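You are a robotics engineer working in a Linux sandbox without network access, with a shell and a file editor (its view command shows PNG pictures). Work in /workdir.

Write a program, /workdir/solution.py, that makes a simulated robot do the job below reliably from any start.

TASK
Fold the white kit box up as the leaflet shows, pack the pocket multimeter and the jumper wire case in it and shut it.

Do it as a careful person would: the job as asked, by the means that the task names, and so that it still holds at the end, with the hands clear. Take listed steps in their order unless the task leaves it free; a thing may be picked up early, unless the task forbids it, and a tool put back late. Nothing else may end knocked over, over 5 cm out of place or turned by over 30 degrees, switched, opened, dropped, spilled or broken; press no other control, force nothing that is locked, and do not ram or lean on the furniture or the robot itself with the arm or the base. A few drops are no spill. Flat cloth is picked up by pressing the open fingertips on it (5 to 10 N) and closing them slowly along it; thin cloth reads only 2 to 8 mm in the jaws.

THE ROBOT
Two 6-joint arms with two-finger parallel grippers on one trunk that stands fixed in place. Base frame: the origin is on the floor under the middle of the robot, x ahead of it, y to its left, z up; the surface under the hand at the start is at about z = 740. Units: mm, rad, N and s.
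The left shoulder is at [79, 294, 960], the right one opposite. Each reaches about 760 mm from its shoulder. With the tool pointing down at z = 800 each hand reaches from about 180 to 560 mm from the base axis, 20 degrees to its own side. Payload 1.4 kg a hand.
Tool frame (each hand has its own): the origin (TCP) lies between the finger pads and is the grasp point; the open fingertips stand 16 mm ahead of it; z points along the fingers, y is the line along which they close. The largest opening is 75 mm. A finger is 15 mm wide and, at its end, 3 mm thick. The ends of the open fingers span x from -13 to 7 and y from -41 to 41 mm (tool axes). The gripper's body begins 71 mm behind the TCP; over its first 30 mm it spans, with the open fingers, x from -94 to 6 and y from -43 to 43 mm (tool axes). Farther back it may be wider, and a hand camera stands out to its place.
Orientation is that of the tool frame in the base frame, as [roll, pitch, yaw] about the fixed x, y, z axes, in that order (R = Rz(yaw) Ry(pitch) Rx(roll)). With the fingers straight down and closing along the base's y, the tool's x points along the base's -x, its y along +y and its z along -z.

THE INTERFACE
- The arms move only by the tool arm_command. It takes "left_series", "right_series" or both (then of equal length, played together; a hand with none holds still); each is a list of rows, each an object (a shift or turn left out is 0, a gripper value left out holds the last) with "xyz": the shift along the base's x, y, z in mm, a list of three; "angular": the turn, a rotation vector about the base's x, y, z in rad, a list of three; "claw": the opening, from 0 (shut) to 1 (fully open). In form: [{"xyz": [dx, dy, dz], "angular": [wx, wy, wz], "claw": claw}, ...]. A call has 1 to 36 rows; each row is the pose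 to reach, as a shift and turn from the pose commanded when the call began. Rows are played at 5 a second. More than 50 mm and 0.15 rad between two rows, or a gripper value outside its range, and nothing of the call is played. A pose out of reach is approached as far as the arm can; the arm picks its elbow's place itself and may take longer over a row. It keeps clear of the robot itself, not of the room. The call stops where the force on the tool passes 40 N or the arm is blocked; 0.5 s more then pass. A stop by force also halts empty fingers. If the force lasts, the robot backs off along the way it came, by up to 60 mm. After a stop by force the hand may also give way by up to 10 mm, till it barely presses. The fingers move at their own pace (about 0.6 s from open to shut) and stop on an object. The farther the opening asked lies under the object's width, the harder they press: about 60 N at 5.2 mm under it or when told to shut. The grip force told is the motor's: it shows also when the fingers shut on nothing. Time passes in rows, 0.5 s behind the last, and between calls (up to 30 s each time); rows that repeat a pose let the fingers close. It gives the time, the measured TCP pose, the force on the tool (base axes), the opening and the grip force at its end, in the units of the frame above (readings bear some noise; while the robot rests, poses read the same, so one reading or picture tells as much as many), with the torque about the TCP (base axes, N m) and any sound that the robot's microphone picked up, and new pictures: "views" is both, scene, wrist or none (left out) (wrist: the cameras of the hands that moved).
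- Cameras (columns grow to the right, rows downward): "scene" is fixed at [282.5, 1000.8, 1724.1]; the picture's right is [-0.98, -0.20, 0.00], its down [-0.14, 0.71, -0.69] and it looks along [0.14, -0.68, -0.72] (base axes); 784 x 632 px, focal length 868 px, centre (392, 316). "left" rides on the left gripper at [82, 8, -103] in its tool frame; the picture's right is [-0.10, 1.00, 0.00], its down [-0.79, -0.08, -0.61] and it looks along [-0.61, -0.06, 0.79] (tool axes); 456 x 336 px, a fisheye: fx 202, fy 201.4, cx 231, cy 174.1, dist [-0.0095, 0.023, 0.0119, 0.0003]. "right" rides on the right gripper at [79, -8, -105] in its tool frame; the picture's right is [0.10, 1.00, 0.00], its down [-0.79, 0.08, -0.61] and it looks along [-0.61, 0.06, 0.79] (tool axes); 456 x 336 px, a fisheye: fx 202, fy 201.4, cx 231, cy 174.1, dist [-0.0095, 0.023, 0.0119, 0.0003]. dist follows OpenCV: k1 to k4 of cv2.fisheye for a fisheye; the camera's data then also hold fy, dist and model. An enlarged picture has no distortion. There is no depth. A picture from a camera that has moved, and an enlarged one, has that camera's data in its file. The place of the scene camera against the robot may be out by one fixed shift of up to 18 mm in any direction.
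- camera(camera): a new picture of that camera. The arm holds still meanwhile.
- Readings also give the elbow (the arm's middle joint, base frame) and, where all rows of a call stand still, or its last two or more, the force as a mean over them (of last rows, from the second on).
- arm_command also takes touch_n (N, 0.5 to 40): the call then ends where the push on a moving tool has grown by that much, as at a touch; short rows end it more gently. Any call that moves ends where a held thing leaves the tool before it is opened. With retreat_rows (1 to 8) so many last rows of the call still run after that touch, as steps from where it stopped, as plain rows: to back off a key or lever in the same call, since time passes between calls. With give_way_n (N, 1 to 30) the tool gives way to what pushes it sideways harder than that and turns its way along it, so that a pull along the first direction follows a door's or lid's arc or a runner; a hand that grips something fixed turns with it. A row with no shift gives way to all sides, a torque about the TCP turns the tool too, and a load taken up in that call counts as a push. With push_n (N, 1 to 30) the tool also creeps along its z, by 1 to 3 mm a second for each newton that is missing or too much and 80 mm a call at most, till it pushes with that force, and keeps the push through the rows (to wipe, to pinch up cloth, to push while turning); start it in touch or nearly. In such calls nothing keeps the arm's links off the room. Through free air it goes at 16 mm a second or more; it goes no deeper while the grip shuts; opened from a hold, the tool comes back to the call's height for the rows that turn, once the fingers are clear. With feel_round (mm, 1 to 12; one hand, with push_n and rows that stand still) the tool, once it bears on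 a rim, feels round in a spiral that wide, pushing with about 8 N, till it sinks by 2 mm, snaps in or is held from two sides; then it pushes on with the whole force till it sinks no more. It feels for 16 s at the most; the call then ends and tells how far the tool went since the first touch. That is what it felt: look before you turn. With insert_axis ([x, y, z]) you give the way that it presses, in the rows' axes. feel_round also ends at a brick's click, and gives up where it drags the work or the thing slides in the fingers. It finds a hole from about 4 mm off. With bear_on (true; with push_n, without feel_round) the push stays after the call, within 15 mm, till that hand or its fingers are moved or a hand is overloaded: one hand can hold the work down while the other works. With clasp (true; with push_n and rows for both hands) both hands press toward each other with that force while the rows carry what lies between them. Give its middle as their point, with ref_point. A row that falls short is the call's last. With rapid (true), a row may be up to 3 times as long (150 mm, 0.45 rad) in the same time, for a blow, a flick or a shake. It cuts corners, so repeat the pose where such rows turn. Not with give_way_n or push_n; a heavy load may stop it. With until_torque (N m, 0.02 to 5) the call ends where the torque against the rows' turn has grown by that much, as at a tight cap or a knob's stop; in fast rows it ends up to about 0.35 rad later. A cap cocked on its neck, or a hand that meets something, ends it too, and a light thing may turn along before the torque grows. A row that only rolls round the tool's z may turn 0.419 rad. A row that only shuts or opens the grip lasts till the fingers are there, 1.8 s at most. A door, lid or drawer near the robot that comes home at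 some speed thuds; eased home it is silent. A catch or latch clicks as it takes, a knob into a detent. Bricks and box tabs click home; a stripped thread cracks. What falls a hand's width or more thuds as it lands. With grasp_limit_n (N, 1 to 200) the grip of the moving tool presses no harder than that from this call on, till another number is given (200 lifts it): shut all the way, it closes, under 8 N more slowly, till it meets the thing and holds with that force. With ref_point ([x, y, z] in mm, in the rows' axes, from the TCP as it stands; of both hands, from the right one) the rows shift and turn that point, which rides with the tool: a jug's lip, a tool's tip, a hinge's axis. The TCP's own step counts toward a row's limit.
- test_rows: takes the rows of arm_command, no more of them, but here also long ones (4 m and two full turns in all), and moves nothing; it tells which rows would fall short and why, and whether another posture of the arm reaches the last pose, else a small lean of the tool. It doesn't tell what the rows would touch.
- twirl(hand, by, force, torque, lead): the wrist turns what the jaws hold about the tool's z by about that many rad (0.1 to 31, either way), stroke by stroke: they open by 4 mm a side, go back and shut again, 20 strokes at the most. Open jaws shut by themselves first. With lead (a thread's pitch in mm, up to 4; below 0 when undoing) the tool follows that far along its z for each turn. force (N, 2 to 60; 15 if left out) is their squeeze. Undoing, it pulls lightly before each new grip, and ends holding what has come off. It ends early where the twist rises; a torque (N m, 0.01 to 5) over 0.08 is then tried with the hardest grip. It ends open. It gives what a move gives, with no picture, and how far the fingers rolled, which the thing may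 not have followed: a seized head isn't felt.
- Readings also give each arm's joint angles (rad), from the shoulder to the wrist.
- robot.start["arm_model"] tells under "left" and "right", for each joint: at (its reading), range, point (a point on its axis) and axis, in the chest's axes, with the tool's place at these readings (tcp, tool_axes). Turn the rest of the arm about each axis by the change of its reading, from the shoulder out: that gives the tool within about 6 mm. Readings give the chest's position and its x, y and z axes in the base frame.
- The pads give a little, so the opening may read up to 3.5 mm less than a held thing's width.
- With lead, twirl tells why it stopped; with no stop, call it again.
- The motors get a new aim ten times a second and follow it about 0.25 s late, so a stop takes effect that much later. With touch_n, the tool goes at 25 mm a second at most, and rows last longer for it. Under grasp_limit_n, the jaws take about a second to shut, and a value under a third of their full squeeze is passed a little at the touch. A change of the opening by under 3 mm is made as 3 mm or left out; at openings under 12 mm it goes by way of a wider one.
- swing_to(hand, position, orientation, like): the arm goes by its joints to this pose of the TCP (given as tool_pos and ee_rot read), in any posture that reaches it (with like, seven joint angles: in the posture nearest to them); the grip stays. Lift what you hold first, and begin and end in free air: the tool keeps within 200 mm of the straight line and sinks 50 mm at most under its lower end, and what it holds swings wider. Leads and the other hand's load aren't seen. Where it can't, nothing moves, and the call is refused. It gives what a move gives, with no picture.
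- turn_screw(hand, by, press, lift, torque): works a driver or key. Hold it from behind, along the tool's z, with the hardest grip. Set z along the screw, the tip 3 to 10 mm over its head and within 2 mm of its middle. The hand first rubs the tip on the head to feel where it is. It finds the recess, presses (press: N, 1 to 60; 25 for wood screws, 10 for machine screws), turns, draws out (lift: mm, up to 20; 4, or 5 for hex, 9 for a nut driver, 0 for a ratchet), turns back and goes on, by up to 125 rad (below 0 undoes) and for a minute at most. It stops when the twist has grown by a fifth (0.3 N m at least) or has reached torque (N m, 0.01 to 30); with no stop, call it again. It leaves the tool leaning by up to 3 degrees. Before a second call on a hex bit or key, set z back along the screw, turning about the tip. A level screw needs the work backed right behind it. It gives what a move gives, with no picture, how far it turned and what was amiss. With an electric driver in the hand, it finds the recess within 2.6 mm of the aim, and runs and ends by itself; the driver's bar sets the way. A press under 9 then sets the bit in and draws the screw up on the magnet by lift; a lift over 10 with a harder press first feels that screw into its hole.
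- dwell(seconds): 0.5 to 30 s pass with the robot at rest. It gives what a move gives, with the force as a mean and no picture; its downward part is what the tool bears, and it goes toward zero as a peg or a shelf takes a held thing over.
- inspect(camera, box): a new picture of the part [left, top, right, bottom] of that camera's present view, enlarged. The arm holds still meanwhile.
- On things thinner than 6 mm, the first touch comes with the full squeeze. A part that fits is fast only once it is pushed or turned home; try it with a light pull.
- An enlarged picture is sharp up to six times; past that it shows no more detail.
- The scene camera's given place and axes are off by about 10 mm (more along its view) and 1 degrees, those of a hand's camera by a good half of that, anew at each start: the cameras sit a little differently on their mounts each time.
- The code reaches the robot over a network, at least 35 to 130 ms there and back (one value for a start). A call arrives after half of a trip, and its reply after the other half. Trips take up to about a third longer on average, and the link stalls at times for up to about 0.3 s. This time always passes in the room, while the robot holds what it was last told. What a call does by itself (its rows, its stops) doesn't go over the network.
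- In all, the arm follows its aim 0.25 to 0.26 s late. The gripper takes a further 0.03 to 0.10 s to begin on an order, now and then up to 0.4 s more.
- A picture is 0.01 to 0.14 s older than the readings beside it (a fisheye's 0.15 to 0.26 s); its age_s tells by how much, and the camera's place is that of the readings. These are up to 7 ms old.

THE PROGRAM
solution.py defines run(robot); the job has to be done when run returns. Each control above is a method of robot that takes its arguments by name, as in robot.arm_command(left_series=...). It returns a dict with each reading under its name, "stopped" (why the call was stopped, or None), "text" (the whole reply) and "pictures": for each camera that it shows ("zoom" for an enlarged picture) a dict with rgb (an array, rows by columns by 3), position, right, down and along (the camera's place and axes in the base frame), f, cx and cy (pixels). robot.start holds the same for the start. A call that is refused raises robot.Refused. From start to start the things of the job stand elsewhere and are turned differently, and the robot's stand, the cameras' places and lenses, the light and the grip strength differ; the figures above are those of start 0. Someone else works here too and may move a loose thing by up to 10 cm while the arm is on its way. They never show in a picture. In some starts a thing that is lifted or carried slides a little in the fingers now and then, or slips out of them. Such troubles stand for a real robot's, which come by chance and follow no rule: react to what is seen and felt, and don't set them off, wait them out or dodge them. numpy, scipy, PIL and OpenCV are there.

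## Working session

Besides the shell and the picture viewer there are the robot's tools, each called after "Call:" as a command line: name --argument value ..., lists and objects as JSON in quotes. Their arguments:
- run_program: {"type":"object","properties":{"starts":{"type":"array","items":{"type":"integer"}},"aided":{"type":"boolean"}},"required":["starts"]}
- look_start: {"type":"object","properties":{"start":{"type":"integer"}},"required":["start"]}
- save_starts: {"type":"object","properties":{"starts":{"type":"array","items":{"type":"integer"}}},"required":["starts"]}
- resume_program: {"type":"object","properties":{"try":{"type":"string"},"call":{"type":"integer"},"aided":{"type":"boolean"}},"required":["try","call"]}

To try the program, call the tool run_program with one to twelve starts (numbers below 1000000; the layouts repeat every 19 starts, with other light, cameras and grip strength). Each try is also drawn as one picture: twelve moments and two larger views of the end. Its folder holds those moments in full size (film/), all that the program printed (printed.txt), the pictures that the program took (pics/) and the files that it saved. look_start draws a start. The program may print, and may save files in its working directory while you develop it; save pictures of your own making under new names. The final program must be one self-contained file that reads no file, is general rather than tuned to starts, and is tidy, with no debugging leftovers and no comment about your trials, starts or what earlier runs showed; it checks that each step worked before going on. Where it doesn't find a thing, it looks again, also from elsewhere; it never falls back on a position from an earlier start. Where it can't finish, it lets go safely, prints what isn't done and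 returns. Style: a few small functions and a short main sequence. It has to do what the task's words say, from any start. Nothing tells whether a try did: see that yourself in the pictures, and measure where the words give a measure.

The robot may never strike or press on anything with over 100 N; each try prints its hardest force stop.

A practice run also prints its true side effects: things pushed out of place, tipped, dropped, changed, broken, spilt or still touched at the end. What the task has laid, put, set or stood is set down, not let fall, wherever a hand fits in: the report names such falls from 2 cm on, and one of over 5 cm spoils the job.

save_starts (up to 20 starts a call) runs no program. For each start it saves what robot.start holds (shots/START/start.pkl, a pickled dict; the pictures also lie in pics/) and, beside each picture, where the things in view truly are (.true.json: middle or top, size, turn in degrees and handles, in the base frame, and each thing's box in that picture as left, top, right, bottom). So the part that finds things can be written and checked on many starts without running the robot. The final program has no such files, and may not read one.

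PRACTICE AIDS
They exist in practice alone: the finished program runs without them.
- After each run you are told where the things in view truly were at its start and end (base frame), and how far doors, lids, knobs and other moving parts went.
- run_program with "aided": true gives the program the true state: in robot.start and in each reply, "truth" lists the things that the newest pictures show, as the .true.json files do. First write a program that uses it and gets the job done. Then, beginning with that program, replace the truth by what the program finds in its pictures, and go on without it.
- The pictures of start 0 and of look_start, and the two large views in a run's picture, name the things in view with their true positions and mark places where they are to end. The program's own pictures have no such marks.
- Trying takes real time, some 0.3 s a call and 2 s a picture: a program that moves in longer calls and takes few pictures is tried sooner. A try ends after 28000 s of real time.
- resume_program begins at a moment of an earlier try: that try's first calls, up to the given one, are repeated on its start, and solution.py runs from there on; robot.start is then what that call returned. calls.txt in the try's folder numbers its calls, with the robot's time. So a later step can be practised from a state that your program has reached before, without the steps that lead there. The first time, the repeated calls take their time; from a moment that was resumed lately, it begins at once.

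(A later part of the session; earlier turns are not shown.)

Call:
run_program --starts '[60,61,62,46,47,49,51,53,54,79,52,44]' --aided true

```text
start 60: the program ran to its end; ended at 1504 s after 747 calls; force stops 0; side effects: none; picture: runs/105_start60/film.png
truly, at the start (base frame, mm): white kit box middle [498.0, 268.0, 741.0], turned -15.0 degrees; pocket multimeter middle [415.0, -128.0, 751.0], turned -148.0 degrees; white kit box inside top [499.0, 270.0, 743.0], turned -15.0 degrees; jumper wire case middle [549.0, -12.0, 749.0], turned 157.0 degrees; white kit box left front ear middle [355.0, 195.0, 741.0], turned to -0.0 degrees (shut 90.0, open 0.0); white kit box left side middle [382.0, 299.0, 741.0], turned to 0.0 degrees (shut 90.0, open 0.0); white kit box front wall middle [471.0, 166.0, 741.0], turned to -0.0 degrees (shut 90.0, open 0.0); white kit box left back ear middle [409.0, 400.0, 741.0], turned to 0.0 degrees (shut 90.0, open 0.0); white kit box wall top middle [465.0, 140.0, 741.0], turned to -0.0 degrees (shut 90.0, open 0.0); white kit box inner wall middle [458.0, 115.0, 741.0], turned to 0.0 degrees (shut 90.0, open 0.0); white kit box back wall middle [525.0, 370.0, 741.0], turned to -0.0 degrees (shut 90.0, open 0.0); white kit box left lid wing middle [445.0, 498.0, 741.0], turned to 0.0 degrees (shut 90.0, open 0.0); white kit box right front ear middle [587.0, 134.0, 741.0], turned to -0.0 degrees (shut 90.0, open 0.0); white kit box right side middle [614.0, 238.0, 741.0], turned to 0.0 degrees (shut 90.0, open 0.0); white kit box lid middle [550.0, 467.0, 741.0], turned to 0.0 degrees (shut 90.0, open 0.0); white kit box right back ear middle [641.0, 339.0, 741.0], turned to 0.0 degrees (shut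 90.0, open 0.0)
truly, at the end (base frame, mm): white kit box back wall middle [381.0, 127.0, 765.0], turned to 87.5 degrees (shut 90.0, open 0.0)
truly, parts that move: white kit box left front ear turns from 90 (shut) to 0 (open) degrees: -0 at the start, -32.4 to 150.1 on the way, 89.6 at the end; white kit box left side turns from 90 (shut) to 0 (open) degrees: 0 at the start, 0 to 149.6 on the way, 89.8 at the end; white kit box front wall turns from 90 (shut) to 0 (open) degrees: -0 at the start, -5.4 to 90.6 on the way, 89.5 at the end; white kit box left back ear turns from 90 (shut) to 0 (open) degrees: 0 at the start, -33 to 149.9 on the way, 89.4 at the end; white kit box wall top turns from 90 (shut) to 0 (open) degrees: -0 at the start, -0.3 to 80.4 on the way, 79 at the end; white kit box inner wall turns from 90 (shut) to 0 (open) degrees: 0 at the start, 0 to 138.3 on the way, 100 at the end; white kit box back wall turns from 90 (shut) to 0 (open) degrees: -0 at the start, -1.2 to 90.5 on the way, 87.5 at the end; white kit box left lid wing turns from 90 (shut) to 0 (open) degrees: 0 at the start, 0 to 172 on the way, 102.5 at the end
The box is folded up, packed and shut.

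start 61: the program ran to its end; ended at 1388 s after 702 calls; force stops 0; side effects: none; picture: runs/105_start61/film.png
truly, at the start (base frame, mm): white kit box middle [493.0, 102.0, 741.0], turned 22.0 degrees; pocket multimeter middle [454.0, -315.0, 751.0], turned 154.0 degrees; white kit box inside top [492.0, 103.0, 743.0], turned 22.0 degrees; jumper wire case middle [720.0, -138.0, 749.0], turned 144.0 degrees; white kit box lid flap middle [381.0, 381.0, 741.0], turned to 0.0 degrees (shut 90.0, open 0.0); white kit box left lid wing middle [313.0, 255.0, 741.0], turned to 0.0 degrees (shut 90.0, open 0.0); white kit box lid middle [417.0, 292.0, 741.0], turned to 0.0 degrees (shut 90.0, open 0.0); white kit box right lid wing middle [518.0, 336.0, 741.0], turned to 0.0 degrees (shut 90.0, open 0.0); white kit box left back ear middle [342.0, 155.0, 741.0], turned to 0.0 degrees (shut 90.0, open 0.0); white kit box back wall middle [454.0, 200.0, 741.0], turned to -0.0 degrees (shut 90.0, open 0.0); white kit box right back ear middle [565.0, 243.0, 741.0], turned to 0.0 degrees (shut 90.0, open 0.0)
truly, at the end (base frame, mm): white kit box middle [382.0, 39.0, 741.0], turned -3.0 degrees; white kit box inside top [382.0, 41.0, 743.0], turned -3.0 degrees
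truly, parts that move: white kit box lid flap turns from 90 (shut) to 0 (open) degrees: 0 at the start, 0 to 128.6 on the way, 85.1 at the end; white kit box left lid wing turns from 90 (shut) to 0 (open) degrees: 0 at the start, 0 to 172 on the way, 102.4 at the end; white kit box lid turns from 90 (shut) to 0 (open) degrees: 0 at the start, -4.4 to 94.6 on the way, 94.6 at the end; white kit box right lid wing turns from 90 (shut) to 0 (open) degrees: 0 at the start, 0 to 172 on the way, 102.4 at the end; white kit box left back ear turns from 90 (shut) to 0 (open) degrees: 0 at the start, -29.4 to 149.5 on the way, 89.4 at the end; white kit box back wall turns from 90 (shut) to 0 (open) degrees: -0 at the start, -1 to 90.5 on the way, 87.5 at the end; white kit box right back ear turns from 90 (shut) to 0 (open) degrees: 0 at the start, -75 to 149 on the way, 89.4 at the end; white kit box left side turns from 90 (shut) to 0 (open) degrees: 0 at the start, 0 to 148.6 on the way, 89.6 at the end
Trying again, as the jumper wire case has to be taken another way.
The box is folded up, packed and shut.

start 62: the program ran to its end; ended at 1432 s after 705 calls; force stops 0; side effects: none; picture: runs/105_start62/film.png
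truly, at the start (base frame, mm): white kit box middle [305.0, 24.0, 741.0], turned 3.0 degrees; pocket multimeter middle [419.0, -316.0, 751.0], turned -54.0 degrees; white kit box inside top [305.0, 26.0, 743.0], turned 3.0 degrees; jumper wire case middle [489.0, -167.0, 749.0], turned -86.0 degrees; white kit box back wall middle [300.0, 129.0, 741.0], turned to -0.0 degrees (shut 90.0, open 0.0); white kit box left side middle [185.0, 19.0, 741.0], turned to 0.0 degrees (shut 90.0, open 0.0); white kit box left back ear middle [181.0, 123.0, 741.0], turned to 0.0 degrees (shut 90.0, open 0.0); white kit box front wall middle [310.0, -81.0, 741.0], turned to -0.0 degrees (shut 90.0, open 0.0); white kit box right side middle [425.0, 30.0, 741.0], turned to 0.0 degrees (shut 90.0, open 0.0); white kit box left front ear middle [190.0, -89.0, 741.0], turned to -0.0 degrees (shut 90.0, open 0.0); white kit box wall top middle [311.0, -108.0, 741.0], turned to -0.0 degrees (shut 90.0, open 0.0); white kit box right back ear middle [420.0, 134.0, 741.0], turned to 0.0 degrees (shut 90.0, open 0.0); white kit box lid middle [296.0, 229.0, 741.0], turned to 0.0 degrees (shut 90.0, open 0.0); white kit box inner wall middle [312.0, -134.0, 741.0], turned to 0.0 degrees (shut 90.0, open 0.0); white kit box left lid wing middle [186.0, 227.0, 741.0], turned to 0.0 degrees (shut 90.0, open 0.0); white kit box right front ear middle [430.0, -78.0, 741.0], turned to -0.0 degrees (shut 90.0, open 0.0)
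truly, at the end (base frame, mm): 
truly, parts that move: white kit box back wall turns from 90 (shut) to 0 (open) degrees: -0 at the start, -1.1 to 90.5 on the way, 87.5 at the end; white kit box left side turns from 90 (shut) to 0 (open) degrees: 0 at the start, 0 to 150.1 on the way, 89.6 at the end; white kit box left back ear turns from 90 (shut) to 0 (open) degrees: 0 at the start, -34.7 to 149.3 on the way, 89.4 at the end; white kit box front wall turns from 90 (shut) to 0 (open) degrees: -0 at the start, -1.5 to 90.6 on the way, 89.5 at the end; white kit box right side turns from 90 (shut) to 0 (open) degrees: 0 at the start, 0 to 148.5 on the way, 89.6 at the end; white kit box left front ear turns from 90 (shut) to 0 (open) degrees: -0 at the start, -34.2 to 149.3 on the way, 89.6 at the end; white kit box wall top turns from 90 (shut) to 0 (open) degrees: -0 at the start, -1.6 to 82.5 on the way, 80.9 at the end; white kit box right back ear turns from 90 (shut) to 0 (open) degrees: 0 at the start, -28.7 to 149.1 on the way, 89.4 at the end
Trying again, as the right hand is held up.
The box is folded up, packed and shut.

start 46: the program ran to its end; ended at 1585 s after 768 calls; force stops 0; side effects: none; picture: runs/105_start46/film.png
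truly, at the start (base frame, mm): white kit box middle [370.0, 169.0, 741.0], turned -31.0 degrees; pocket multimeter middle [262.0, -174.0, 751.0], turned -84.0 degrees; white kit box inside top [370.0, 170.0, 743.0], turned -31.0 degrees; jumper wire case middle [541.0, -139.0, 749.0], turned 62.0 degrees; white kit box front wall middle [315.0, 79.0, 741.0], turned to -0.0 degrees (shut 90.0, open 0.0); white kit box left side middle [267.0, 231.0, 741.0], turned to 0.0 degrees (shut 90.0, open 0.0); white kit box left front ear middle [211.0, 139.0, 741.0], turned to -0.0 degrees (shut 90.0, open 0.0); white kit box wall top middle [301.0, 56.0, 741.0], turned to -0.0 degrees (shut 90.0, open 0.0); white kit box inner wall middle [288.0, 33.0, 741.0], turned to 0.0 degrees (shut 90.0, open 0.0); white kit box back wall middle [424.0, 259.0, 741.0], turned to -0.0 degrees (shut 90.0, open 0.0); white kit box left back ear middle [321.0, 320.0, 741.0], turned to 0.0 degrees (shut 90.0, open 0.0); white kit box right side middle [472.0, 107.0, 741.0], turned to 0.0 degrees (shut 90.0, open 0.0); white kit box right front ear middle [417.0, 15.0, 741.0], turned to -0.0 degrees (shut 90.0, open 0.0); white kit box right back ear middle [526.0, 196.0, 741.0], turned to 0.0 degrees (shut 90.0, open 0.0); white kit box lid middle [476.0, 345.0, 741.0], turned to 0.0 degrees (shut 90.0, open 0.0); white kit box left lid wing middle [383.0, 404.0, 741.0], turned to 0.0 degrees (shut 90.0, open 0.0)
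truly, at the end (base frame, mm): 
truly, parts that move: white kit box front wall turns from 90 (shut) to 0 (open) degrees: -0 at the start, -0.3 to 90.6 on the way, 89.5 at the end; white kit box left side turns from 90 (shut) to 0 (open) degrees: 0 at the start, 0 to 151.7 on the way, 90.2 at the end; white kit box left front ear turns from 90 (shut) to 0 (open) degrees: -0 at the start, -40.1 to 149.1 on the way, 89.6 at the end; white kit box wall top turns from 90 (shut) to 0 (open) degrees: -0 at the start, -0.3 to 80.5 on the way, 78.8 at the end; white kit box inner wall turns from 90 (shut) to 0 (open) degrees: 0 at the start, 0 to 137.9 on the way, 100.1 at the end; white kit box back wall turns from 90 (shut) to 0 (open) degrees: -0 at the start, -0.9 to 90.5 on the way, 87.4 at the end; white kit box left back ear turns from 90 (shut) to 0 (open) degrees: 0 at the start, -40.6 to 148.8 on the way, 89.4 at the end; white kit box right side turns from 90 (shut) to 0 (open) degrees: 0 at the start, 0 to 152.2 on the way, 90.2 at the end
Trying again, as the pocket multimeter is not where it was.
Trying again, as the flap does not slide in.
The box is folded up, packed and shut.

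start 47: the program ran to its end; ended at 1344 s after 647 calls; force stops 0; side effects: none; picture: runs/105_start47/film.png
truly, at the start (base frame, mm): white kit box middle [429.0, -24.0, 741.0], turned -28.0 degrees; pocket multimeter middle [461.0, -344.0, 751.0], turned -59.0 degrees; white kit box inside top [430.0, -22.0, 743.0], turned -28.0 degrees; jumper wire case middle [648.0, -174.0, 749.0], turned 82.0 degrees; white kit box left side middle [323.0, 33.0, 741.0], turned to 0.0 degrees (shut 90.0, open 0.0); white kit box left back ear middle [372.0, 125.0, 741.0], turned to 0.0 degrees (shut 90.0, open 0.0); white kit box left front ear middle [272.0, -62.0, 741.0], turned to -0.0 degrees (shut 90.0, open 0.0); white kit box back wall middle [478.0, 69.0, 741.0], turned to -0.0 degrees (shut 90.0, open 0.0); white kit box front wall middle [379.0, -117.0, 741.0], turned to -0.0 degrees (shut 90.0, open 0.0); white kit box left lid wing middle [429.0, 212.0, 741.0], turned to 0.0 degrees (shut 90.0, open 0.0); white kit box wall top middle [367.0, -141.0, 741.0], turned to -0.0 degrees (shut 90.0, open 0.0); white kit box inner wall middle [354.0, -164.0, 741.0], turned to 0.0 degrees (shut 90.0, open 0.0); white kit box lid middle [525.0, 157.0, 741.0], turned to 0.0 degrees (shut 90.0, open 0.0); white kit box right side middle [535.0, -80.0, 741.0], turned to 0.0 degrees (shut 90.0, open 0.0); white kit box right back ear middle [584.0, 12.0, 741.0], turned to 0.0 degrees (shut 90.0, open 0.0); white kit box right front ear middle [484.0, -175.0, 741.0], turned to -0.0 degrees (shut 90.0, open 0.0)
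truly, at the end (base frame, mm): 
truly, parts that move: white kit box left side turns from 90 (shut) to 0 (open) degrees: 0 at the start, 0 to 150.3 on the way, 89.7 at the end; white kit box left back ear turns from 90 (shut) to 0 (open) degrees: 0 at the start, -35.5 to 149.5 on the way, 89.4 at the end; white kit box left front ear turns from 90 (shut) to 0 (open) degrees: -0 at the start, -35 to 148.9 on the way, 89.6 at the end; white kit box back wall turns from 90 (shut) to 0 (open) degrees: -0 at the start, -0.9 to 90.5 on the way, 87.5 at the end; white kit box front wall turns from 90 (shut) to 0 (open) degrees: -0 at the start, -2.8 to 90.6 on the way, 89.5 at the end; white kit box left lid wing turns from 90 (shut) to 0 (open) degrees: 0 at the start, 0 to 172 on the way, 102.4 at the end; white kit box wall top turns from 90 (shut) to 0 (open) degrees: -0 at the start, -1.6 to 83.7 on the way, 81.4 at the end; white kit box inner wall turns from 90 (shut) to 0 (open) degrees: 0 at the start, 0 to 136.3 on the way, 97.7 at the end
The box is folded up, packed and shut.

start 49: the program ran to its end; ended at 1406 s after 692 calls; force stops 1, the hardest at 40 N; side effects: none; picture: runs/105_start49/film.png
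truly, at the start (base frame, mm): white kit box middle [464.0, 100.0, 741.0], turned 12.0 degrees; pocket multimeter middle [320.0, -214.0, 751.0], turned 155.0 degrees; white kit box inside top [464.0, 102.0, 743.0], turned 12.0 degrees; jumper wire case middle [519.0, -261.0, 749.0], turned -142.0 degrees; white kit box lid flap middle [403.0, 394.0, 741.0], turned to 0.0 degrees (shut 90.0, open 0.0); white kit box left lid wing middle [314.0, 282.0, 741.0], turned to 0.0 degrees (shut 90.0, open 0.0); white kit box lid middle [423.0, 301.0, 741.0], turned to 0.0 degrees (shut 90.0, open 0.0); white kit box left back ear middle [326.0, 178.0, 741.0], turned to 0.0 degrees (shut 90.0, open 0.0); white kit box right lid wing middle [530.0, 326.0, 741.0], turned to 0.0 degrees (shut 90.0, open 0.0); white kit box back wall middle [443.0, 203.0, 741.0], turned to -0.0 degrees (shut 90.0, open 0.0); white kit box right back ear middle [561.0, 227.0, 741.0], turned to 0.0 degrees (shut 90.0, open 0.0)
truly, at the end (base frame, mm): white kit box middle [373.0, 45.0, 741.0], turned -7.0 degrees; white kit box inside top [373.0, 46.0, 743.0], turned -7.0 degrees; white kit box back wall middle [383.0, 127.0, 765.0], turned to 87.5 degrees (shut 90.0, open 0.0)
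truly, parts that move: white kit box lid flap turns from 90 (shut) to 0 (open) degrees: 0 at the start, 0 to 128.9 on the way, 85.5 at the end; white kit box left lid wing turns from 90 (shut) to 0 (open) degrees: 0 at the start, 0 to 172 on the way, 102.4 at the end; white kit box lid turns from 90 (shut) to 0 (open) degrees: 0 at the start, -5.4 to 94.6 on the way, 94.3 at the end; white kit box left back ear turns from 90 (shut) to 0 (open) degrees: 0 at the start, -37.3 to 148.9 on the way, 89.4 at the end; white kit box right lid wing turns from 90 (shut) to 0 (open) degrees: 0 at the start, 0 to 172 on the way, 102.4 at the end; white kit box back wall turns from 90 (shut) to 0 (open) degrees: -0 at the start, -0.7 to 90.5 on the way, 87.5 at the end; white kit box right back ear turns from 90 (shut) to 0 (open) degrees: 0 at the start, -76 to 149.2 on the way, 89.4 at the end; white kit box left side turns from 90 (shut) to 0 (open) degrees: 0 at the start, 0 to 150.8 on the way, 89.6 at the end
The box is folded up, packed and shut.

start 51: the program ran to its end; ended at 1493 s after 726 calls; force stops 0; side effects: none; picture: runs/105_start51/film.png
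truly, at the start (base frame, mm): white kit box middle [428.0, 15.0, 741.0], turned -30.0 degrees; pocket multimeter middle [447.0, -311.0, 751.0], turned 134.0 degrees; white kit box inside top [429.0, 17.0, 743.0], turned -30.0 degrees; jumper wire case middle [578.0, -216.0, 749.0], turned 90.0 degrees; white kit box inner wall middle [349.0, -122.0, 741.0], turned to 0.0 degrees (shut 90.0, open 0.0); white kit box wall top middle [362.0, -99.0, 741.0], turned to -0.0 degrees (shut 90.0, open 0.0); white kit box right front ear middle [479.0, -138.0, 741.0], turned to -0.0 degrees (shut 90.0, open 0.0); white kit box front wall middle [375.0, -76.0, 741.0], turned to -0.0 degrees (shut 90.0, open 0.0); white kit box left lid wing middle [436.0, 251.0, 741.0], turned to 0.0 degrees (shut 90.0, open 0.0); white kit box left front ear middle [270.0, -18.0, 741.0], turned to -0.0 degrees (shut 90.0, open 0.0); white kit box right side middle [532.0, -44.0, 741.0], turned to 0.0 degrees (shut 90.0, open 0.0); white kit box lid flap middle [577.0, 276.0, 741.0], turned to 0.0 degrees (shut 90.0, open 0.0); white kit box left back ear middle [376.0, 166.0, 741.0], turned to 0.0 degrees (shut 90.0, open 0.0); white kit box left side middle [324.0, 75.0, 741.0], turned to 0.0 degrees (shut 90.0, open 0.0); white kit box lid middle [530.0, 193.0, 741.0], turned to 0.0 degrees (shut 90.0, open 0.0); white kit box right back ear middle [584.0, 46.0, 741.0], turned to 0.0 degrees (shut 90.0, open 0.0)
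truly, at the end (base frame, mm): 
truly, parts that move: white kit box inner wall turns from 90 (shut) to 0 (open) degrees: 0 at the start, -0.1 to 135.7 on the way, 100.4 at the end; white kit box wall top turns from 90 (shut) to 0 (open) degrees: -0 at the start, -1.3 to 80.5 on the way, 78.5 at the end; white kit box right front ear turns from 90 (shut) to 0 (open) degrees: -0 at the start, -28.4 to 148.6 on the way, 89.6 at the end; white kit box front wall turns from 90 (shut) to 0 (open) degrees: -0 at the start, -0.3 to 90.7 on the way, 89.5 at the end; white kit box left lid wing turns from 90 (shut) to 0 (open) degrees: 0 at the start, 0 to 172 on the way, 102.7 at the end; white kit box left front ear turns from 90 (shut) to 0 (open) degrees: -0 at the start, -36.8 to 149.6 on the way, 89.6 at the end; white kit box right side turns from 90 (shut) to 0 (open) degrees: 0 at the start, 0 to 148.5 on the way, 89.7 at the end; white kit box lid flap turns from 90 (shut) to 0 (open) degrees: 0 at the start, 0 to 127.9 on the way, 84.9 at the end
Trying again, as the flap does not slide in.
The box is folded up, packed and shut.

start 53: the program ran to its end; ended at 1394 s after 697 calls; force stops 0; side effects: none; picture: runs/105_start53/film.png
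truly, at the start (base frame, mm): white kit box middle [408.0, 105.0, 741.0], turned 5.0 degrees; pocket multimeter middle [339.0, -268.0, 751.0], turned -165.0 degrees; white kit box inside top [408.0, 107.0, 743.0], turned 5.0 degrees; jumper wire case middle [467.0, -211.0, 749.0], turned 131.0 degrees; white kit box lid flap middle [383.0, 405.0, 741.0], turned to 0.0 degrees (shut 90.0, open 0.0); white kit box lid middle [391.0, 310.0, 741.0], turned to 0.0 degrees (shut 90.0, open 0.0); white kit box left lid wing middle [281.0, 304.0, 741.0], turned to 0.0 degrees (shut 90.0, open 0.0); white kit box right lid wing middle [501.0, 322.0, 741.0], turned to 0.0 degrees (shut 90.0, open 0.0); white kit box back wall middle [399.0, 210.0, 741.0], turned to -0.0 degrees (shut 90.0, open 0.0); white kit box left back ear middle [280.0, 200.0, 741.0], turned to 0.0 degrees (shut 90.0, open 0.0); white kit box right back ear middle [519.0, 220.0, 741.0], turned to 0.0 degrees (shut 90.0, open 0.0)
truly, at the end (base frame, mm): white kit box middle [388.0, 44.0, 741.0], turned -2.0 degrees; white kit box back wall middle [391.0, 126.0, 765.0], turned to 87.5 degrees (shut 90.0, open 0.0)
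truly, parts that move: white kit box lid flap turns from 90 (shut) to 0 (open) degrees: 0 at the start, 0 to 128.4 on the way, 85.3 at the end; white kit box lid turns from 90 (shut) to 0 (open) degrees: 0 at the start, -6.2 to 94.9 on the way, 94.5 at the end; white kit box left lid wing turns from 90 (shut) to 0 (open) degrees: 0 at the start, 0 to 172 on the way, 102.5 at the end; white kit box right lid wing turns from 90 (shut) to 0 (open) degrees: 0 at the start, 0 to 172 on the way, 102.4 at the end; white kit box back wall turns from 90 (shut) to 0 (open) degrees: -0 at the start, -0.9 to 90.5 on the way, 87.5 at the end; white kit box left back ear turns from 90 (shut) to 0 (open) degrees: 0 at the start, -35.3 to 149.6 on the way, 89.4 at the end; white kit box right back ear turns from 90 (shut) to 0 (open) degrees: 0 at the start, -75.6 to 149.3 on the way, 89.5 at the end; white kit box left side turns from 90 (shut) to 0 (open) degrees: 0 at the start, 0 to 150.2 on the way, 90.4 at the end
Trying again, as the flap does not slide in.
The box is folded up, packed and shut.

start 54: the program ran to its end; ended at 1417 s after 698 calls; force stops 1, the hardest at 40 N; side effects: none; picture: runs/105_start54/film.png
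truly, at the start (base frame, mm): white kit box middle [308.0, -52.0, 741.0], turned 7.0 degrees; pocket multimeter middle [347.0, -291.0, 751.0], turned -169.0 degrees; white kit box inside top [308.0, -50.0, 743.0], turned 7.0 degrees; jumper wire case middle [559.0, -181.0, 749.0], turned 60.0 degrees; white kit box back wall middle [295.0, 52.0, 741.0], turned to -0.0 degrees (shut 90.0, open 0.0); white kit box inner wall middle [327.0, -209.0, 741.0], turned to 0.0 degrees (shut 90.0, open 0.0); white kit box wall top middle [324.0, -183.0, 741.0], turned to -0.0 degrees (shut 90.0, open 0.0); white kit box left back ear middle [176.0, 37.0, 741.0], turned to 0.0 degrees (shut 90.0, open 0.0); white kit box lid middle [283.0, 152.0, 741.0], turned to 0.0 degrees (shut 90.0, open 0.0); white kit box front wall middle [321.0, -157.0, 741.0], turned to -0.0 degrees (shut 90.0, open 0.0); white kit box left lid wing middle [173.0, 141.0, 741.0], turned to 0.0 degrees (shut 90.0, open 0.0); white kit box left side middle [189.0, -67.0, 741.0], turned to 0.0 degrees (shut 90.0, open 0.0); white kit box right back ear middle [414.0, 66.0, 741.0], turned to 0.0 degrees (shut 90.0, open 0.0); white kit box right front ear middle [440.0, -144.0, 741.0], turned to -0.0 degrees (shut 90.0, open 0.0); white kit box right lid wing middle [392.0, 168.0, 741.0], turned to 0.0 degrees (shut 90.0, open 0.0); white kit box left front ear middle [202.0, -173.0, 741.0], turned to -0.0 degrees (shut 90.0, open 0.0)
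truly, at the end (base frame, mm): 
truly, parts that move: white kit box back wall turns from 90 (shut) to 0 (open) degrees: -0 at the start, -1.1 to 90.5 on the way, 87.5 at the end; white kit box inner wall turns from 90 (shut) to 0 (open) degrees: 0 at the start, -0.7 to 130.7 on the way, 99.8 at the end; white kit box wall top turns from 90 (shut) to 0 (open) degrees: -0 at the start, -0 to 80.4 on the way, 79.2 at the end; white kit box left back ear turns from 90 (shut) to 0 (open) degrees: 0 at the start, -33.7 to 149.3 on the way, 89.4 at the end; white kit box lid turns from 90 (shut) to 0 (open) degrees: 0 at the start, -7.3 to 94.9 on the way, 94.9 at the end; white kit box front wall turns from 90 (shut) to 0 (open) degrees: -0 at the start, -0.3 to 90.6 on the way, 89.5 at the end; white kit box left lid wing turns from 90 (shut) to 0 (open) degrees: 0 at the start, 0 to 172 on the way, 102.4 at the end; white kit box left side turns from 90 (shut) to 0 (open) degrees: 0 at the start, 0 to 149.7 on the way, 89.6 at the end
Trying again, as the pocket multimeter slipped out.
The box is folded up, packed and shut.

start 79: the program ran to its end; ended at 1492 s after 741 calls; force stops 1, the hardest at 40 N; side effects: none; picture: runs/105_start79/film.png
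truly, at the start (base frame, mm): white kit box middle [498.0, 268.0, 741.0], turned -15.0 degrees; pocket multimeter middle [415.0, -128.0, 751.0], turned -148.0 degrees; white kit box inside top [499.0, 270.0, 743.0], turned -15.0 degrees; jumper wire case middle [549.0, -12.0, 749.0], turned 157.0 degrees; white kit box left back ear middle [409.0, 400.0, 741.0], turned to 0.0 degrees (shut 90.0, open 0.0); white kit box left lid wing middle [445.0, 498.0, 741.0], turned to 0.0 degrees (shut 90.0, open 0.0); white kit box left side middle [382.0, 299.0, 741.0], turned to 0.0 degrees (shut 90.0, open 0.0); white kit box lid middle [550.0, 467.0, 741.0], turned to 0.0 degrees (shut 90.0, open 0.0); white kit box back wall middle [525.0, 370.0, 741.0], turned to -0.0 degrees (shut 90.0, open 0.0); white kit box left front ear middle [355.0, 195.0, 741.0], turned to -0.0 degrees (shut 90.0, open 0.0); white kit box lid flap middle [575.0, 559.0, 741.0], turned to 0.0 degrees (shut 90.0, open 0.0)
truly, at the end (base frame, mm): white kit box back wall middle [379.0, 128.0, 765.0], turned to 87.5 degrees (shut 90.0, open 0.0)
truly, parts that move: white kit box left back ear turns from 90 (shut) to 0 (open) degrees: 0 at the start, -32.9 to 149.5 on the way, 89.4 at the end; white kit box left lid wing turns from 90 (shut) to 0 (open) degrees: 0 at the start, 0 to 172 on the way, 102.3 at the end; white kit box left side turns from 90 (shut) to 0 (open) degrees: 0 at the start, 0 to 149.6 on the way, 89.7 at the end; white kit box lid turns from 90 (shut) to 0 (open) degrees: 0 at the start, -3.9 to 94.8 on the way, 94.7 at the end; white kit box back wall turns from 90 (shut) to 0 (open) degrees: -0 at the start, -1 to 90.5 on the way, 87.5 at the end; white kit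 box left front ear turns from 90 (shut) to 0 (open) degrees: -0 at the start, -32.4 to 150.3 on the way, 89.6 at the end; white kit box lid flap turns from 90 (shut) to 0 (open) degrees: 0 at the start, 0 to 127.7 on the way, 85.1 at the end; white kit box front wall turns from 90 (shut) to 0 (open) degrees: -0 at the start, -2.6 to 90.6 on the way, 89.5 at the end
The box is folded up, packed and shut.

start 52: the program ran to its end; ended at 1505 s after 765 calls; force stops 0; side effects: none; picture: runs/105_start52/film.png
truly, at the start (base frame, mm): white kit box middle [322.0, 163.0, 741.0], turned 22.0 degrees; pocket multimeter middle [340.0, -173.0, 751.0], turned 18.0 degrees; white kit box inside top [322.0, 165.0, 743.0], turned 22.0 degrees; jumper wire case middle [517.0, -74.0, 749.0], turned -178.0 degrees; white kit box back wall middle [282.0, 261.0, 741.0], turned to -0.0 degrees (shut 90.0, open 0.0); white kit box right back ear middle [393.0, 306.0, 741.0], turned to 0.0 degrees (shut 90.0, open 0.0); white kit box right side middle [433.0, 209.0, 741.0], turned to 0.0 degrees (shut 90.0, open 0.0); white kit box lid middle [244.0, 353.0, 741.0], turned to 0.0 degrees (shut 90.0, open 0.0); white kit box right lid wing middle [344.0, 398.0, 741.0], turned to 0.0 degrees (shut 90.0, open 0.0); white kit box left back ear middle [172.0, 214.0, 741.0], turned to 0.0 degrees (shut 90.0, open 0.0); white kit box left side middle [211.0, 117.0, 741.0], turned to 0.0 degrees (shut 90.0, open 0.0); white kit box front wall middle [363.0, 66.0, 741.0], turned to -0.0 degrees (shut 90.0, open 0.0); white kit box right front ear middle [474.0, 110.0, 741.0], turned to -0.0 degrees (shut 90.0, open 0.0); leaflet middle [614.0, 230.0,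 873.0], turned -97.0 degrees; white kit box left lid wing middle [141.0, 314.0, 741.0], turned to 0.0 degrees (shut 90.0, open 0.0); white kit box wall top middle [373.0, 41.0, 741.0], turned to -0.0 degrees (shut 90.0, open 0.0)
truly, at the end (base frame, mm): white kit box inside top [369.0, 44.0, 743.0], turned -3.0 degrees; leaflet middle [615.0, 230.0, 873.0], turned -97.0 degrees; white kit box back wall middle [373.0, 125.0, 765.0], turned to 87.5 degrees (shut 90.0, open 0.0)
truly, parts that move: white kit box back wall turns from 90 (shut) to 0 (open) degrees: -0 at the start, -0.5 to 90.5 on the way, 87.5 at the end; white kit box right back ear turns from 90 (shut) to 0 (open) degrees: 0 at the start, -73 to 149.3 on the way, 89.4 at the end; white kit box right side turns from 90 (shut) to 0 (open) degrees: 0 at the start, 0 to 159.2 on the way, 90.4 at the end; white kit box lid turns from 90 (shut) to 0 (open) degrees: 0 at the start, -5.7 to 94.8 on the way, 94.8 at the end; white kit box right lid wing turns from 90 (shut) to 0 (open) degrees: 0 at the start, 0 to 172 on the way, 102.4 at the end; white kit box left back ear turns from 90 (shut) to 0 (open) degrees: 0 at the start, -30.6 to 149 on the way, 89.4 at the end; white kit box left side turns from 90 (shut) to 0 (open) degrees: 0 at the start, 0 to 149 on the way, 90.7 at the end; white kit box front wall turns from 90 (shut) to 0 (open) degrees: -0 at the start, -1.1 to 90.6 on the way, 89.5 at the end
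The box is folded up, packed and shut.

start 44: the program ran to its end; ended at 1486 s after 741 calls; force stops 0; side effects: none; picture: runs/105_start44/film.png
truly, at the start (base frame, mm): white kit box middle [284.0, 235.0, 741.0], turned 7.0 degrees; pocket multimeter middle [552.0, -140.0, 751.0], turned 7.0 degrees; white kit box inside top [284.0, 236.0, 743.0], turned 7.0 degrees; jumper wire case middle [320.0, -125.0, 749.0], turned -85.0 degrees; white kit box right side middle [403.0, 249.0, 741.0], turned to 0.0 degrees (shut 90.0, open 0.0); white kit box right front ear middle [416.0, 142.0, 741.0], turned to -0.0 degrees (shut 90.0, open 0.0); white kit box front wall middle [297.0, 130.0, 741.0], turned to -0.0 degrees (shut 90.0, open 0.0); white kit box right back ear middle [390.0, 353.0, 741.0], turned to 0.0 degrees (shut 90.0, open 0.0); white kit box wall top middle [300.0, 103.0, 741.0], turned to -0.0 degrees (shut 90.0, open 0.0); white kit box back wall middle [271.0, 339.0, 741.0], turned to -0.0 degrees (shut 90.0, open 0.0); white kit box inner wall middle [303.0, 77.0, 741.0], turned to 0.0 degrees (shut 90.0, open 0.0); white kit box left side middle [165.0, 220.0, 741.0], turned to 0.0 degrees (shut 90.0, open 0.0); white kit box left front ear middle [178.0, 114.0, 741.0], turned to -0.0 degrees (shut 90.0, open 0.0); white kit box right lid wing middle [368.0, 455.0, 741.0], turned to 0.0 degrees (shut 90.0, open 0.0); white kit box left back ear middle [152.0, 324.0, 741.0], turned to 0.0 degrees (shut 90.0, open 0.0); leaflet middle [651.0, 199.0, 873.0], turned -85.0 degrees
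truly, at the end (base frame, mm): white kit box middle [383.0, 45.0, 741.0], turned -3.0 degrees; white kit box back wall middle [388.0, 128.0, 765.0], turned to 87.5 degrees (shut 90.0, open 0.0)
truly, parts that move: white kit box right side turns from 90 (shut) to 0 (open) degrees: 0 at the start, 0 to 148.9 on the way, 90.6 at the end; white kit box right front ear turns from 90 (shut) to 0 (open) degrees: -0 at the start, -30.1 to 148.6 on the way, 89.6 at the end; white kit box front wall turns from 90 (shut) to 0 (open) degrees: -0 at the start, -1.9 to 90.7 on the way, 89.5 at the end; white kit box right back ear turns from 90 (shut) to 0 (open) degrees: 0 at the start, -30.7 to 149 on the way, 89.4 at the end; white kit box wall top turns from 90 (shut) to 0 (open) degrees: -0 at the start, -1.3 to 82.6 on the way, 80.8 at the end; white kit box back wall turns from 90 (shut) to 0 (open) degrees: -0 at the start, -0.5 to 90.5 on the way, 87.5 at the end; white kit box inner wall turns from 90 (shut) to 0 (open) degrees: 0 at the start, 0 to 136.8 on the way, 98.2 at the end; white kit box left side turns from 90 (shut) to 0 (open) degrees: 0 at the start, 0 to 150.3 on the way, 89.9 at the end
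The box is folded up, packed and shut.
```

```bash
cd /workdir && for s in 46 51 53; do echo "=== $s"; grep -B14 "PRINT Trying" runs/105_start$s/log.txt | cut -c1-260; done
```

```text
=== 46
 [1259.5] rocked l [-123.3 227.1 14.5][-91.2 227.2 -0.2] e[-8.4 1.8 -7.5][ 0.5 1.3 -0.1] w35.3 F[-2 1 18] t[0 0 0 0 0 0] | d-5,1,-0.4 bw=0 llw=37
 [1271.9]  closed l [-126.6 226.7 -2.9][-80.2 226.8 -0.3] e[-2.5 1.5 -2.7][0.3 0.4 0.2] w46.5 F[-6 0 21] t[0 0 0 0 0 0] 
 [1284.6] rocked l [-121.8 226.6 13.6][-90.3 226.6 -0.6] e[-7.3 1.3 -8.1][0.2 1. 0. ] w34.6 F[-3 1 21] t[0 0 0 0 0 0] | d-5,1,-0.4 bw=0 llw=46
 plan bend the left lid wing left -65 0 -1 25.0 strain
 look 51 106/107s2 377,59,-2.9 rs=91 ls=90 rfe=90 lfe=89 rbe=87 lbe=87 fw=91 wt=77 iw=100 bw=2 l=-1 rlw=103 llw=19 lfp=77 | d-5,1,0.3 llw=22
 [1306.5]  pinched l [-100.5 210.3 31.5][-95.3 210.3 32. ] e[-3.6 0.7 -0.8][ 0.3 0.4 -0.2] w5.2 F[-3 2 0] t 
 [1310.8] in l [-72.5 210.8 24.9][-59.8 210.7 17. ] e[5.4 0.6 1.6][-0.4 -1.2 -0.1] w15.0 F[-2 -1 3] t | d-3,-1,-1.7 llw=117
 lead [-31.   -2.7 -63. ] -0.6
 [1323.4] peak l [-60.5 212.2 2.6][-39.2 212.4 2.7] e[13.3 1.9 -4.6][ 0.5 -2.3 0.3] w21.3 F[ 0 -1 10] t | d-3,-1,-1.7 llw=172
 plan look z[-0.0,-0.0,-1.0]x[0.05,1.0,-0.0] 25.0 strain
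[1333.6] #52 bend left lid wing 162/163s2 162/163s1 > bw=2 llw=104 379,56,-4.9 | d-5,2,0.2 
 plan carry the pocket multimeter @421,56,-5 1 15 0 0 15.9 right side
 recognise pocket multimeter 62 None
 item pocket multimeter [ 282. -251.   -1.] 0.43
PRINT Trying again, as the pocket multimeter is not where it was.
--
 slid [ 0.  0. -6.] [0. 0. 0.]
 [1442.1] down r [-68.3 -2.6 14.1][-19. -2.6 13.9] e[-1.5 -0.1 3. ][ 0. 0.2 -0.1] w49.3 F[2 3 3] t | d-6,1,0.2 
 plan look z[0.02,0.26,-0.97]x[-0.08,-0.96,-0.26] 25.0 strain
 recognise jumper wire case 87 ('@336,65,-5', 743.0, 0.0)
 plan look z[0.04,0.5,-0.87]x[-0.07,-0.86,-0.5] 25.0 strain
[1454.0] #65 pack jumper wire case 205/234s1 205/233s0 > 381,58,-4.8 | d-6,0,0.0 
 plan shut the lid 30 90 0 -90 40 25 24.2 jumper wire case
 look 66 224/230s1 380,57,-4.7 rs=93 ls=91 rfe=90 lfe=89 rbe=88 lbe=88 fw=89 wt=78 iw=100 bw=2 rlw=103 llw=103 lfp=77 | d-6,0,-0.1 
 [1466.7] horn r [ -8.4 -67.3 41. ][ -8.4 -67.3 41. ] e[-1.9 -1.4 -5.9][-0.8 0.1 -0. ] w0.0 F[0 1 0] t[0 0 0 0 0 0] | d-6,0,0.0 
 look 67 270/309s2 379,58,-5.1 rs=91 ls=92 rfe=90 lfe=89 rbe=88 lbe=88 fw=89 wt=76 iw=101 bw=3 rlw=103 llw=103 lfp=77 | d-5,-0,0.4 wt=79
 [1477.1] under l [ -8.4 278. 1.1][ -8.4 278. 1.1] e[-1.9 1.4 -3. ][-0.2 0.3 -0. ] w0.0 F[ 2 2 -1] t[0 0 0 0 0 0] | d-5,-1,0.2 wt=79 bw=2 l=-1
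 [1489.5] over l [ -7.6 -14.6 104.6][ -7.6 -14.6 104.6] e[-1.1 0.8 15.2][-0.8 0.1 -0.1] w0.0 F[-1 2 7] t | d-4,-10,-0.2 wt=79 bw=90 l=54 lfp=68
 [1492.0] drawn r [ -8.4 -66.4 28.7][ -8.4 -66.4 28.7] e[-3.1 -9.5 -6.1][-1.9 0.8 -0.3] w0.0 F[ 0 -1 1] t[0 0 0 0 0 0] | d-4,-10,-0.2 wt=79 bw=90 l=55 lfp=85
 [1493.8] pressed l [ -8.2 -15.8 102.3][ -8.2 -15.8 102.3] e[-1.6 8. 29. ][-0.6 0.4 0.5] w0.0 F[ 0 8 16] t | d-4,-10,-0.2 wt=79 bw=90 l=55 lfp=85
PRINT Trying again, as the flap does not slide in.
=== 51
 slid [0. 0. 0.] [0. 0. 0.]
 [1349.8] down r [-68.1 -1.7 8.9][-18.8 -1.4 9. ] e[-1.5 0.7 3.8][ 0. -0.1 0.3] w49.3 F[2 1 1] t[0 0 0 0 0 0] | d-1,-7,-0.4 rfe=90
 plan look z[0.01,0.26,-0.97]x[-0.03,-0.97,-0.26] 25.0 strain
 recognise jumper wire case 89 ('@338,60,-2', 743.0, 0.0)
 plan look z[0.01,0.26,-0.97]x[-0.03,-0.97,-0.26] 22.7 joints
[1361.8] #56 pack jumper wire case 88/91s0 88/93s0 > 380,57,-2.1 | d-2,-7,-0.2 rfe=90
 plan shut the lid 30 90 0 -90 40 25 21.9 jumper wire case
 look 57 131/132s1 380,58,-2.0 rs=90 ls=91 rfe=86 lfe=88 rbe=87 lbe=88 fw=90 wt=79 iw=100 bw=7 l=-2 rlw=103 llw=103 lfp=76 | d-1,-7,-0.3 rfe=90
 [1374.7] horn r [ -8.4 -67.2 41.4][ -8.4 -67.2 41.4] e[-1.9 -1.4 -5.5][-1. 0.1 -0.1] w0.0 F[0 1 1] t[0 0 0 0 0 0] | d-1,-7,-0.3 rfe=90
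 look 58 174/209s2 378,59,-1.8 rs=89 ls=91 rfe=86 lfe=88 rbe=87 lbe=88 fw=90 wt=81 iw=102 bw=7 l=-2 rlw=104 llw=103 lfp=76 | d1,-8,-0.3 rfe=90
 [1386.1] under l [ -8.7 277.1 2.5][ -8.7 277.1 2.5] e[-2.2 0.5 -1.6][-0.2 0.2 0.1] w0.0 F[ 0 2 -1] t[0 0 0 0 0 0] | d1,-9,-0.4 rfe=90 bw=6 l=-1
 [1398.5] over l [ -6.5 -16.2 103.4][ -6.5 -16.2 103.4] e[-0. -0.9 14. ][-0.5 0.1 0.2] w0.0 F[-2 2 6] t | d1,-17,-0.5 rfe=90 bw=90 l=54 lfp=70
 [1400.9] drawn r [ -7.6 -65.9 30.1][ -7.6 -65.9 30.1] e[-3.2 -8.5 -4.6][-1.9 0.4 -0. ] w0.0 F[-2 -2 2] t[0 0 0 0 0 0] | d1,-17,-0.5 rfe=90 bw=90 l=55 lfp=85
 [1402.7] pressed l [ -6.7 -17.6 100.6][ -6.7 -17.6 100.6] e[-0.2 6.1 27.3][-0.7 0.2 0.3] w0.0 F[-2 8 15] t | d1,-17,-0.5 rfe=90 bw=90 l=55 lfp=85
PRINT Trying again, as the flap does not slide in.
=== 53
 slid [0. 0. 0.] [0. 0. 0.]
 [1253.8] down r [-66.8 -2.7 5.2][-17.5 -2.7 5.1] e[-0.1 -0.2 0.1][-0.1 0.2 0.1] w49.3 F[1 0 2] t[ 0 0 -1 0 0 0] | d5,-1,0.4 lfp=75
 plan look z[0.01,0.26,-0.97]x[-0.03,-0.97,-0.26] 25.0 strain
 recognise jumper wire case 81 ('@343,63,-2', 743.0, 0.0)
 plan look z[0.01,0.26,-0.97]x[-0.03,-0.97,-0.26] 17.8 joints
[1265.8] #52 pack jumper wire case 199/219s1 199/219s0 > 386,57,-2.1 | d4,-0,0.5 lfp=75
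 plan shut the lid 30 90 0 -90 40 25 23.1 jumper wire case
 look 53 222/237s2 384,57,-2.1 rs=92 ls=92 rfe=88 lfe=89 rbe=87 lbe=87 fw=90 wt=80 iw=99 bw=7 l=-3 rlw=102 llw=104 lfp=80 | d6,1,0.4 lfp=75
 [1278.3] horn r [ -8.5 -66.4 39.3][ -8.5 -66.4 39.3] e[-1.9 -0.6 -7.6][-0.9 0.4 0.1] w0.0 F[0 1 0] t[0 0 0 0 0 0] | d6,1,0.5 lfp=75
 look 54 247/284s2 384,58,-2.4 rs=91 ls=92 rfe=88 lfe=89 rbe=88 lbe=87 fw=90 wt=82 iw=102 bw=7 l=-2 rlw=104 llw=104 lfp=79 | d7,-1,0.8 iw=98 lfp=75
 [1287.5] under l [ -7.1 277.1 0.5][ -7.1 277.1 0.5] e[-0.6 0.5 -3.7][-0.1 0.4 -0. ] w0.0 F[ 3 1 -1] t[0 0 0 0 0 0] | d7,-1,0.8 iw=98 bw=5 l=-1 lfp=75
 [1299.8] over l [ -7.3 -14.6 103.9][ -7.3 -14.6 103.9] e[-0.8 0.8 14.5][-0.6 -0. 0. ] w0.0 F[-2 2 5] t | d7,-5,0.7 iw=98 bw=90 l=56 lfp=72
 [1302.1] drawn r [ -8.1 -63.7 30.1][ -8.1 -63.7 30.1] e[-2.8 -6. -4.7][-1.6 0.6 -0.1] w0.0 F[-1 -2 1] t[0 0 0 0 0 0] | d7,-5,0.7 iw=98 bw=90 l=56 lfp=85
 [1303.8] pressed l [ -7.7 -16. 101.8][ -7.7 -16. 101.8] e[-1.2 7.7 28.5][-0.7 0.1 0.1] w0.0 F[ 0 7 14] t | d7,-5,0.7 iw=98 bw=90 l=56 lfp=85
PRINT Trying again, as the flap does not slide in.
```

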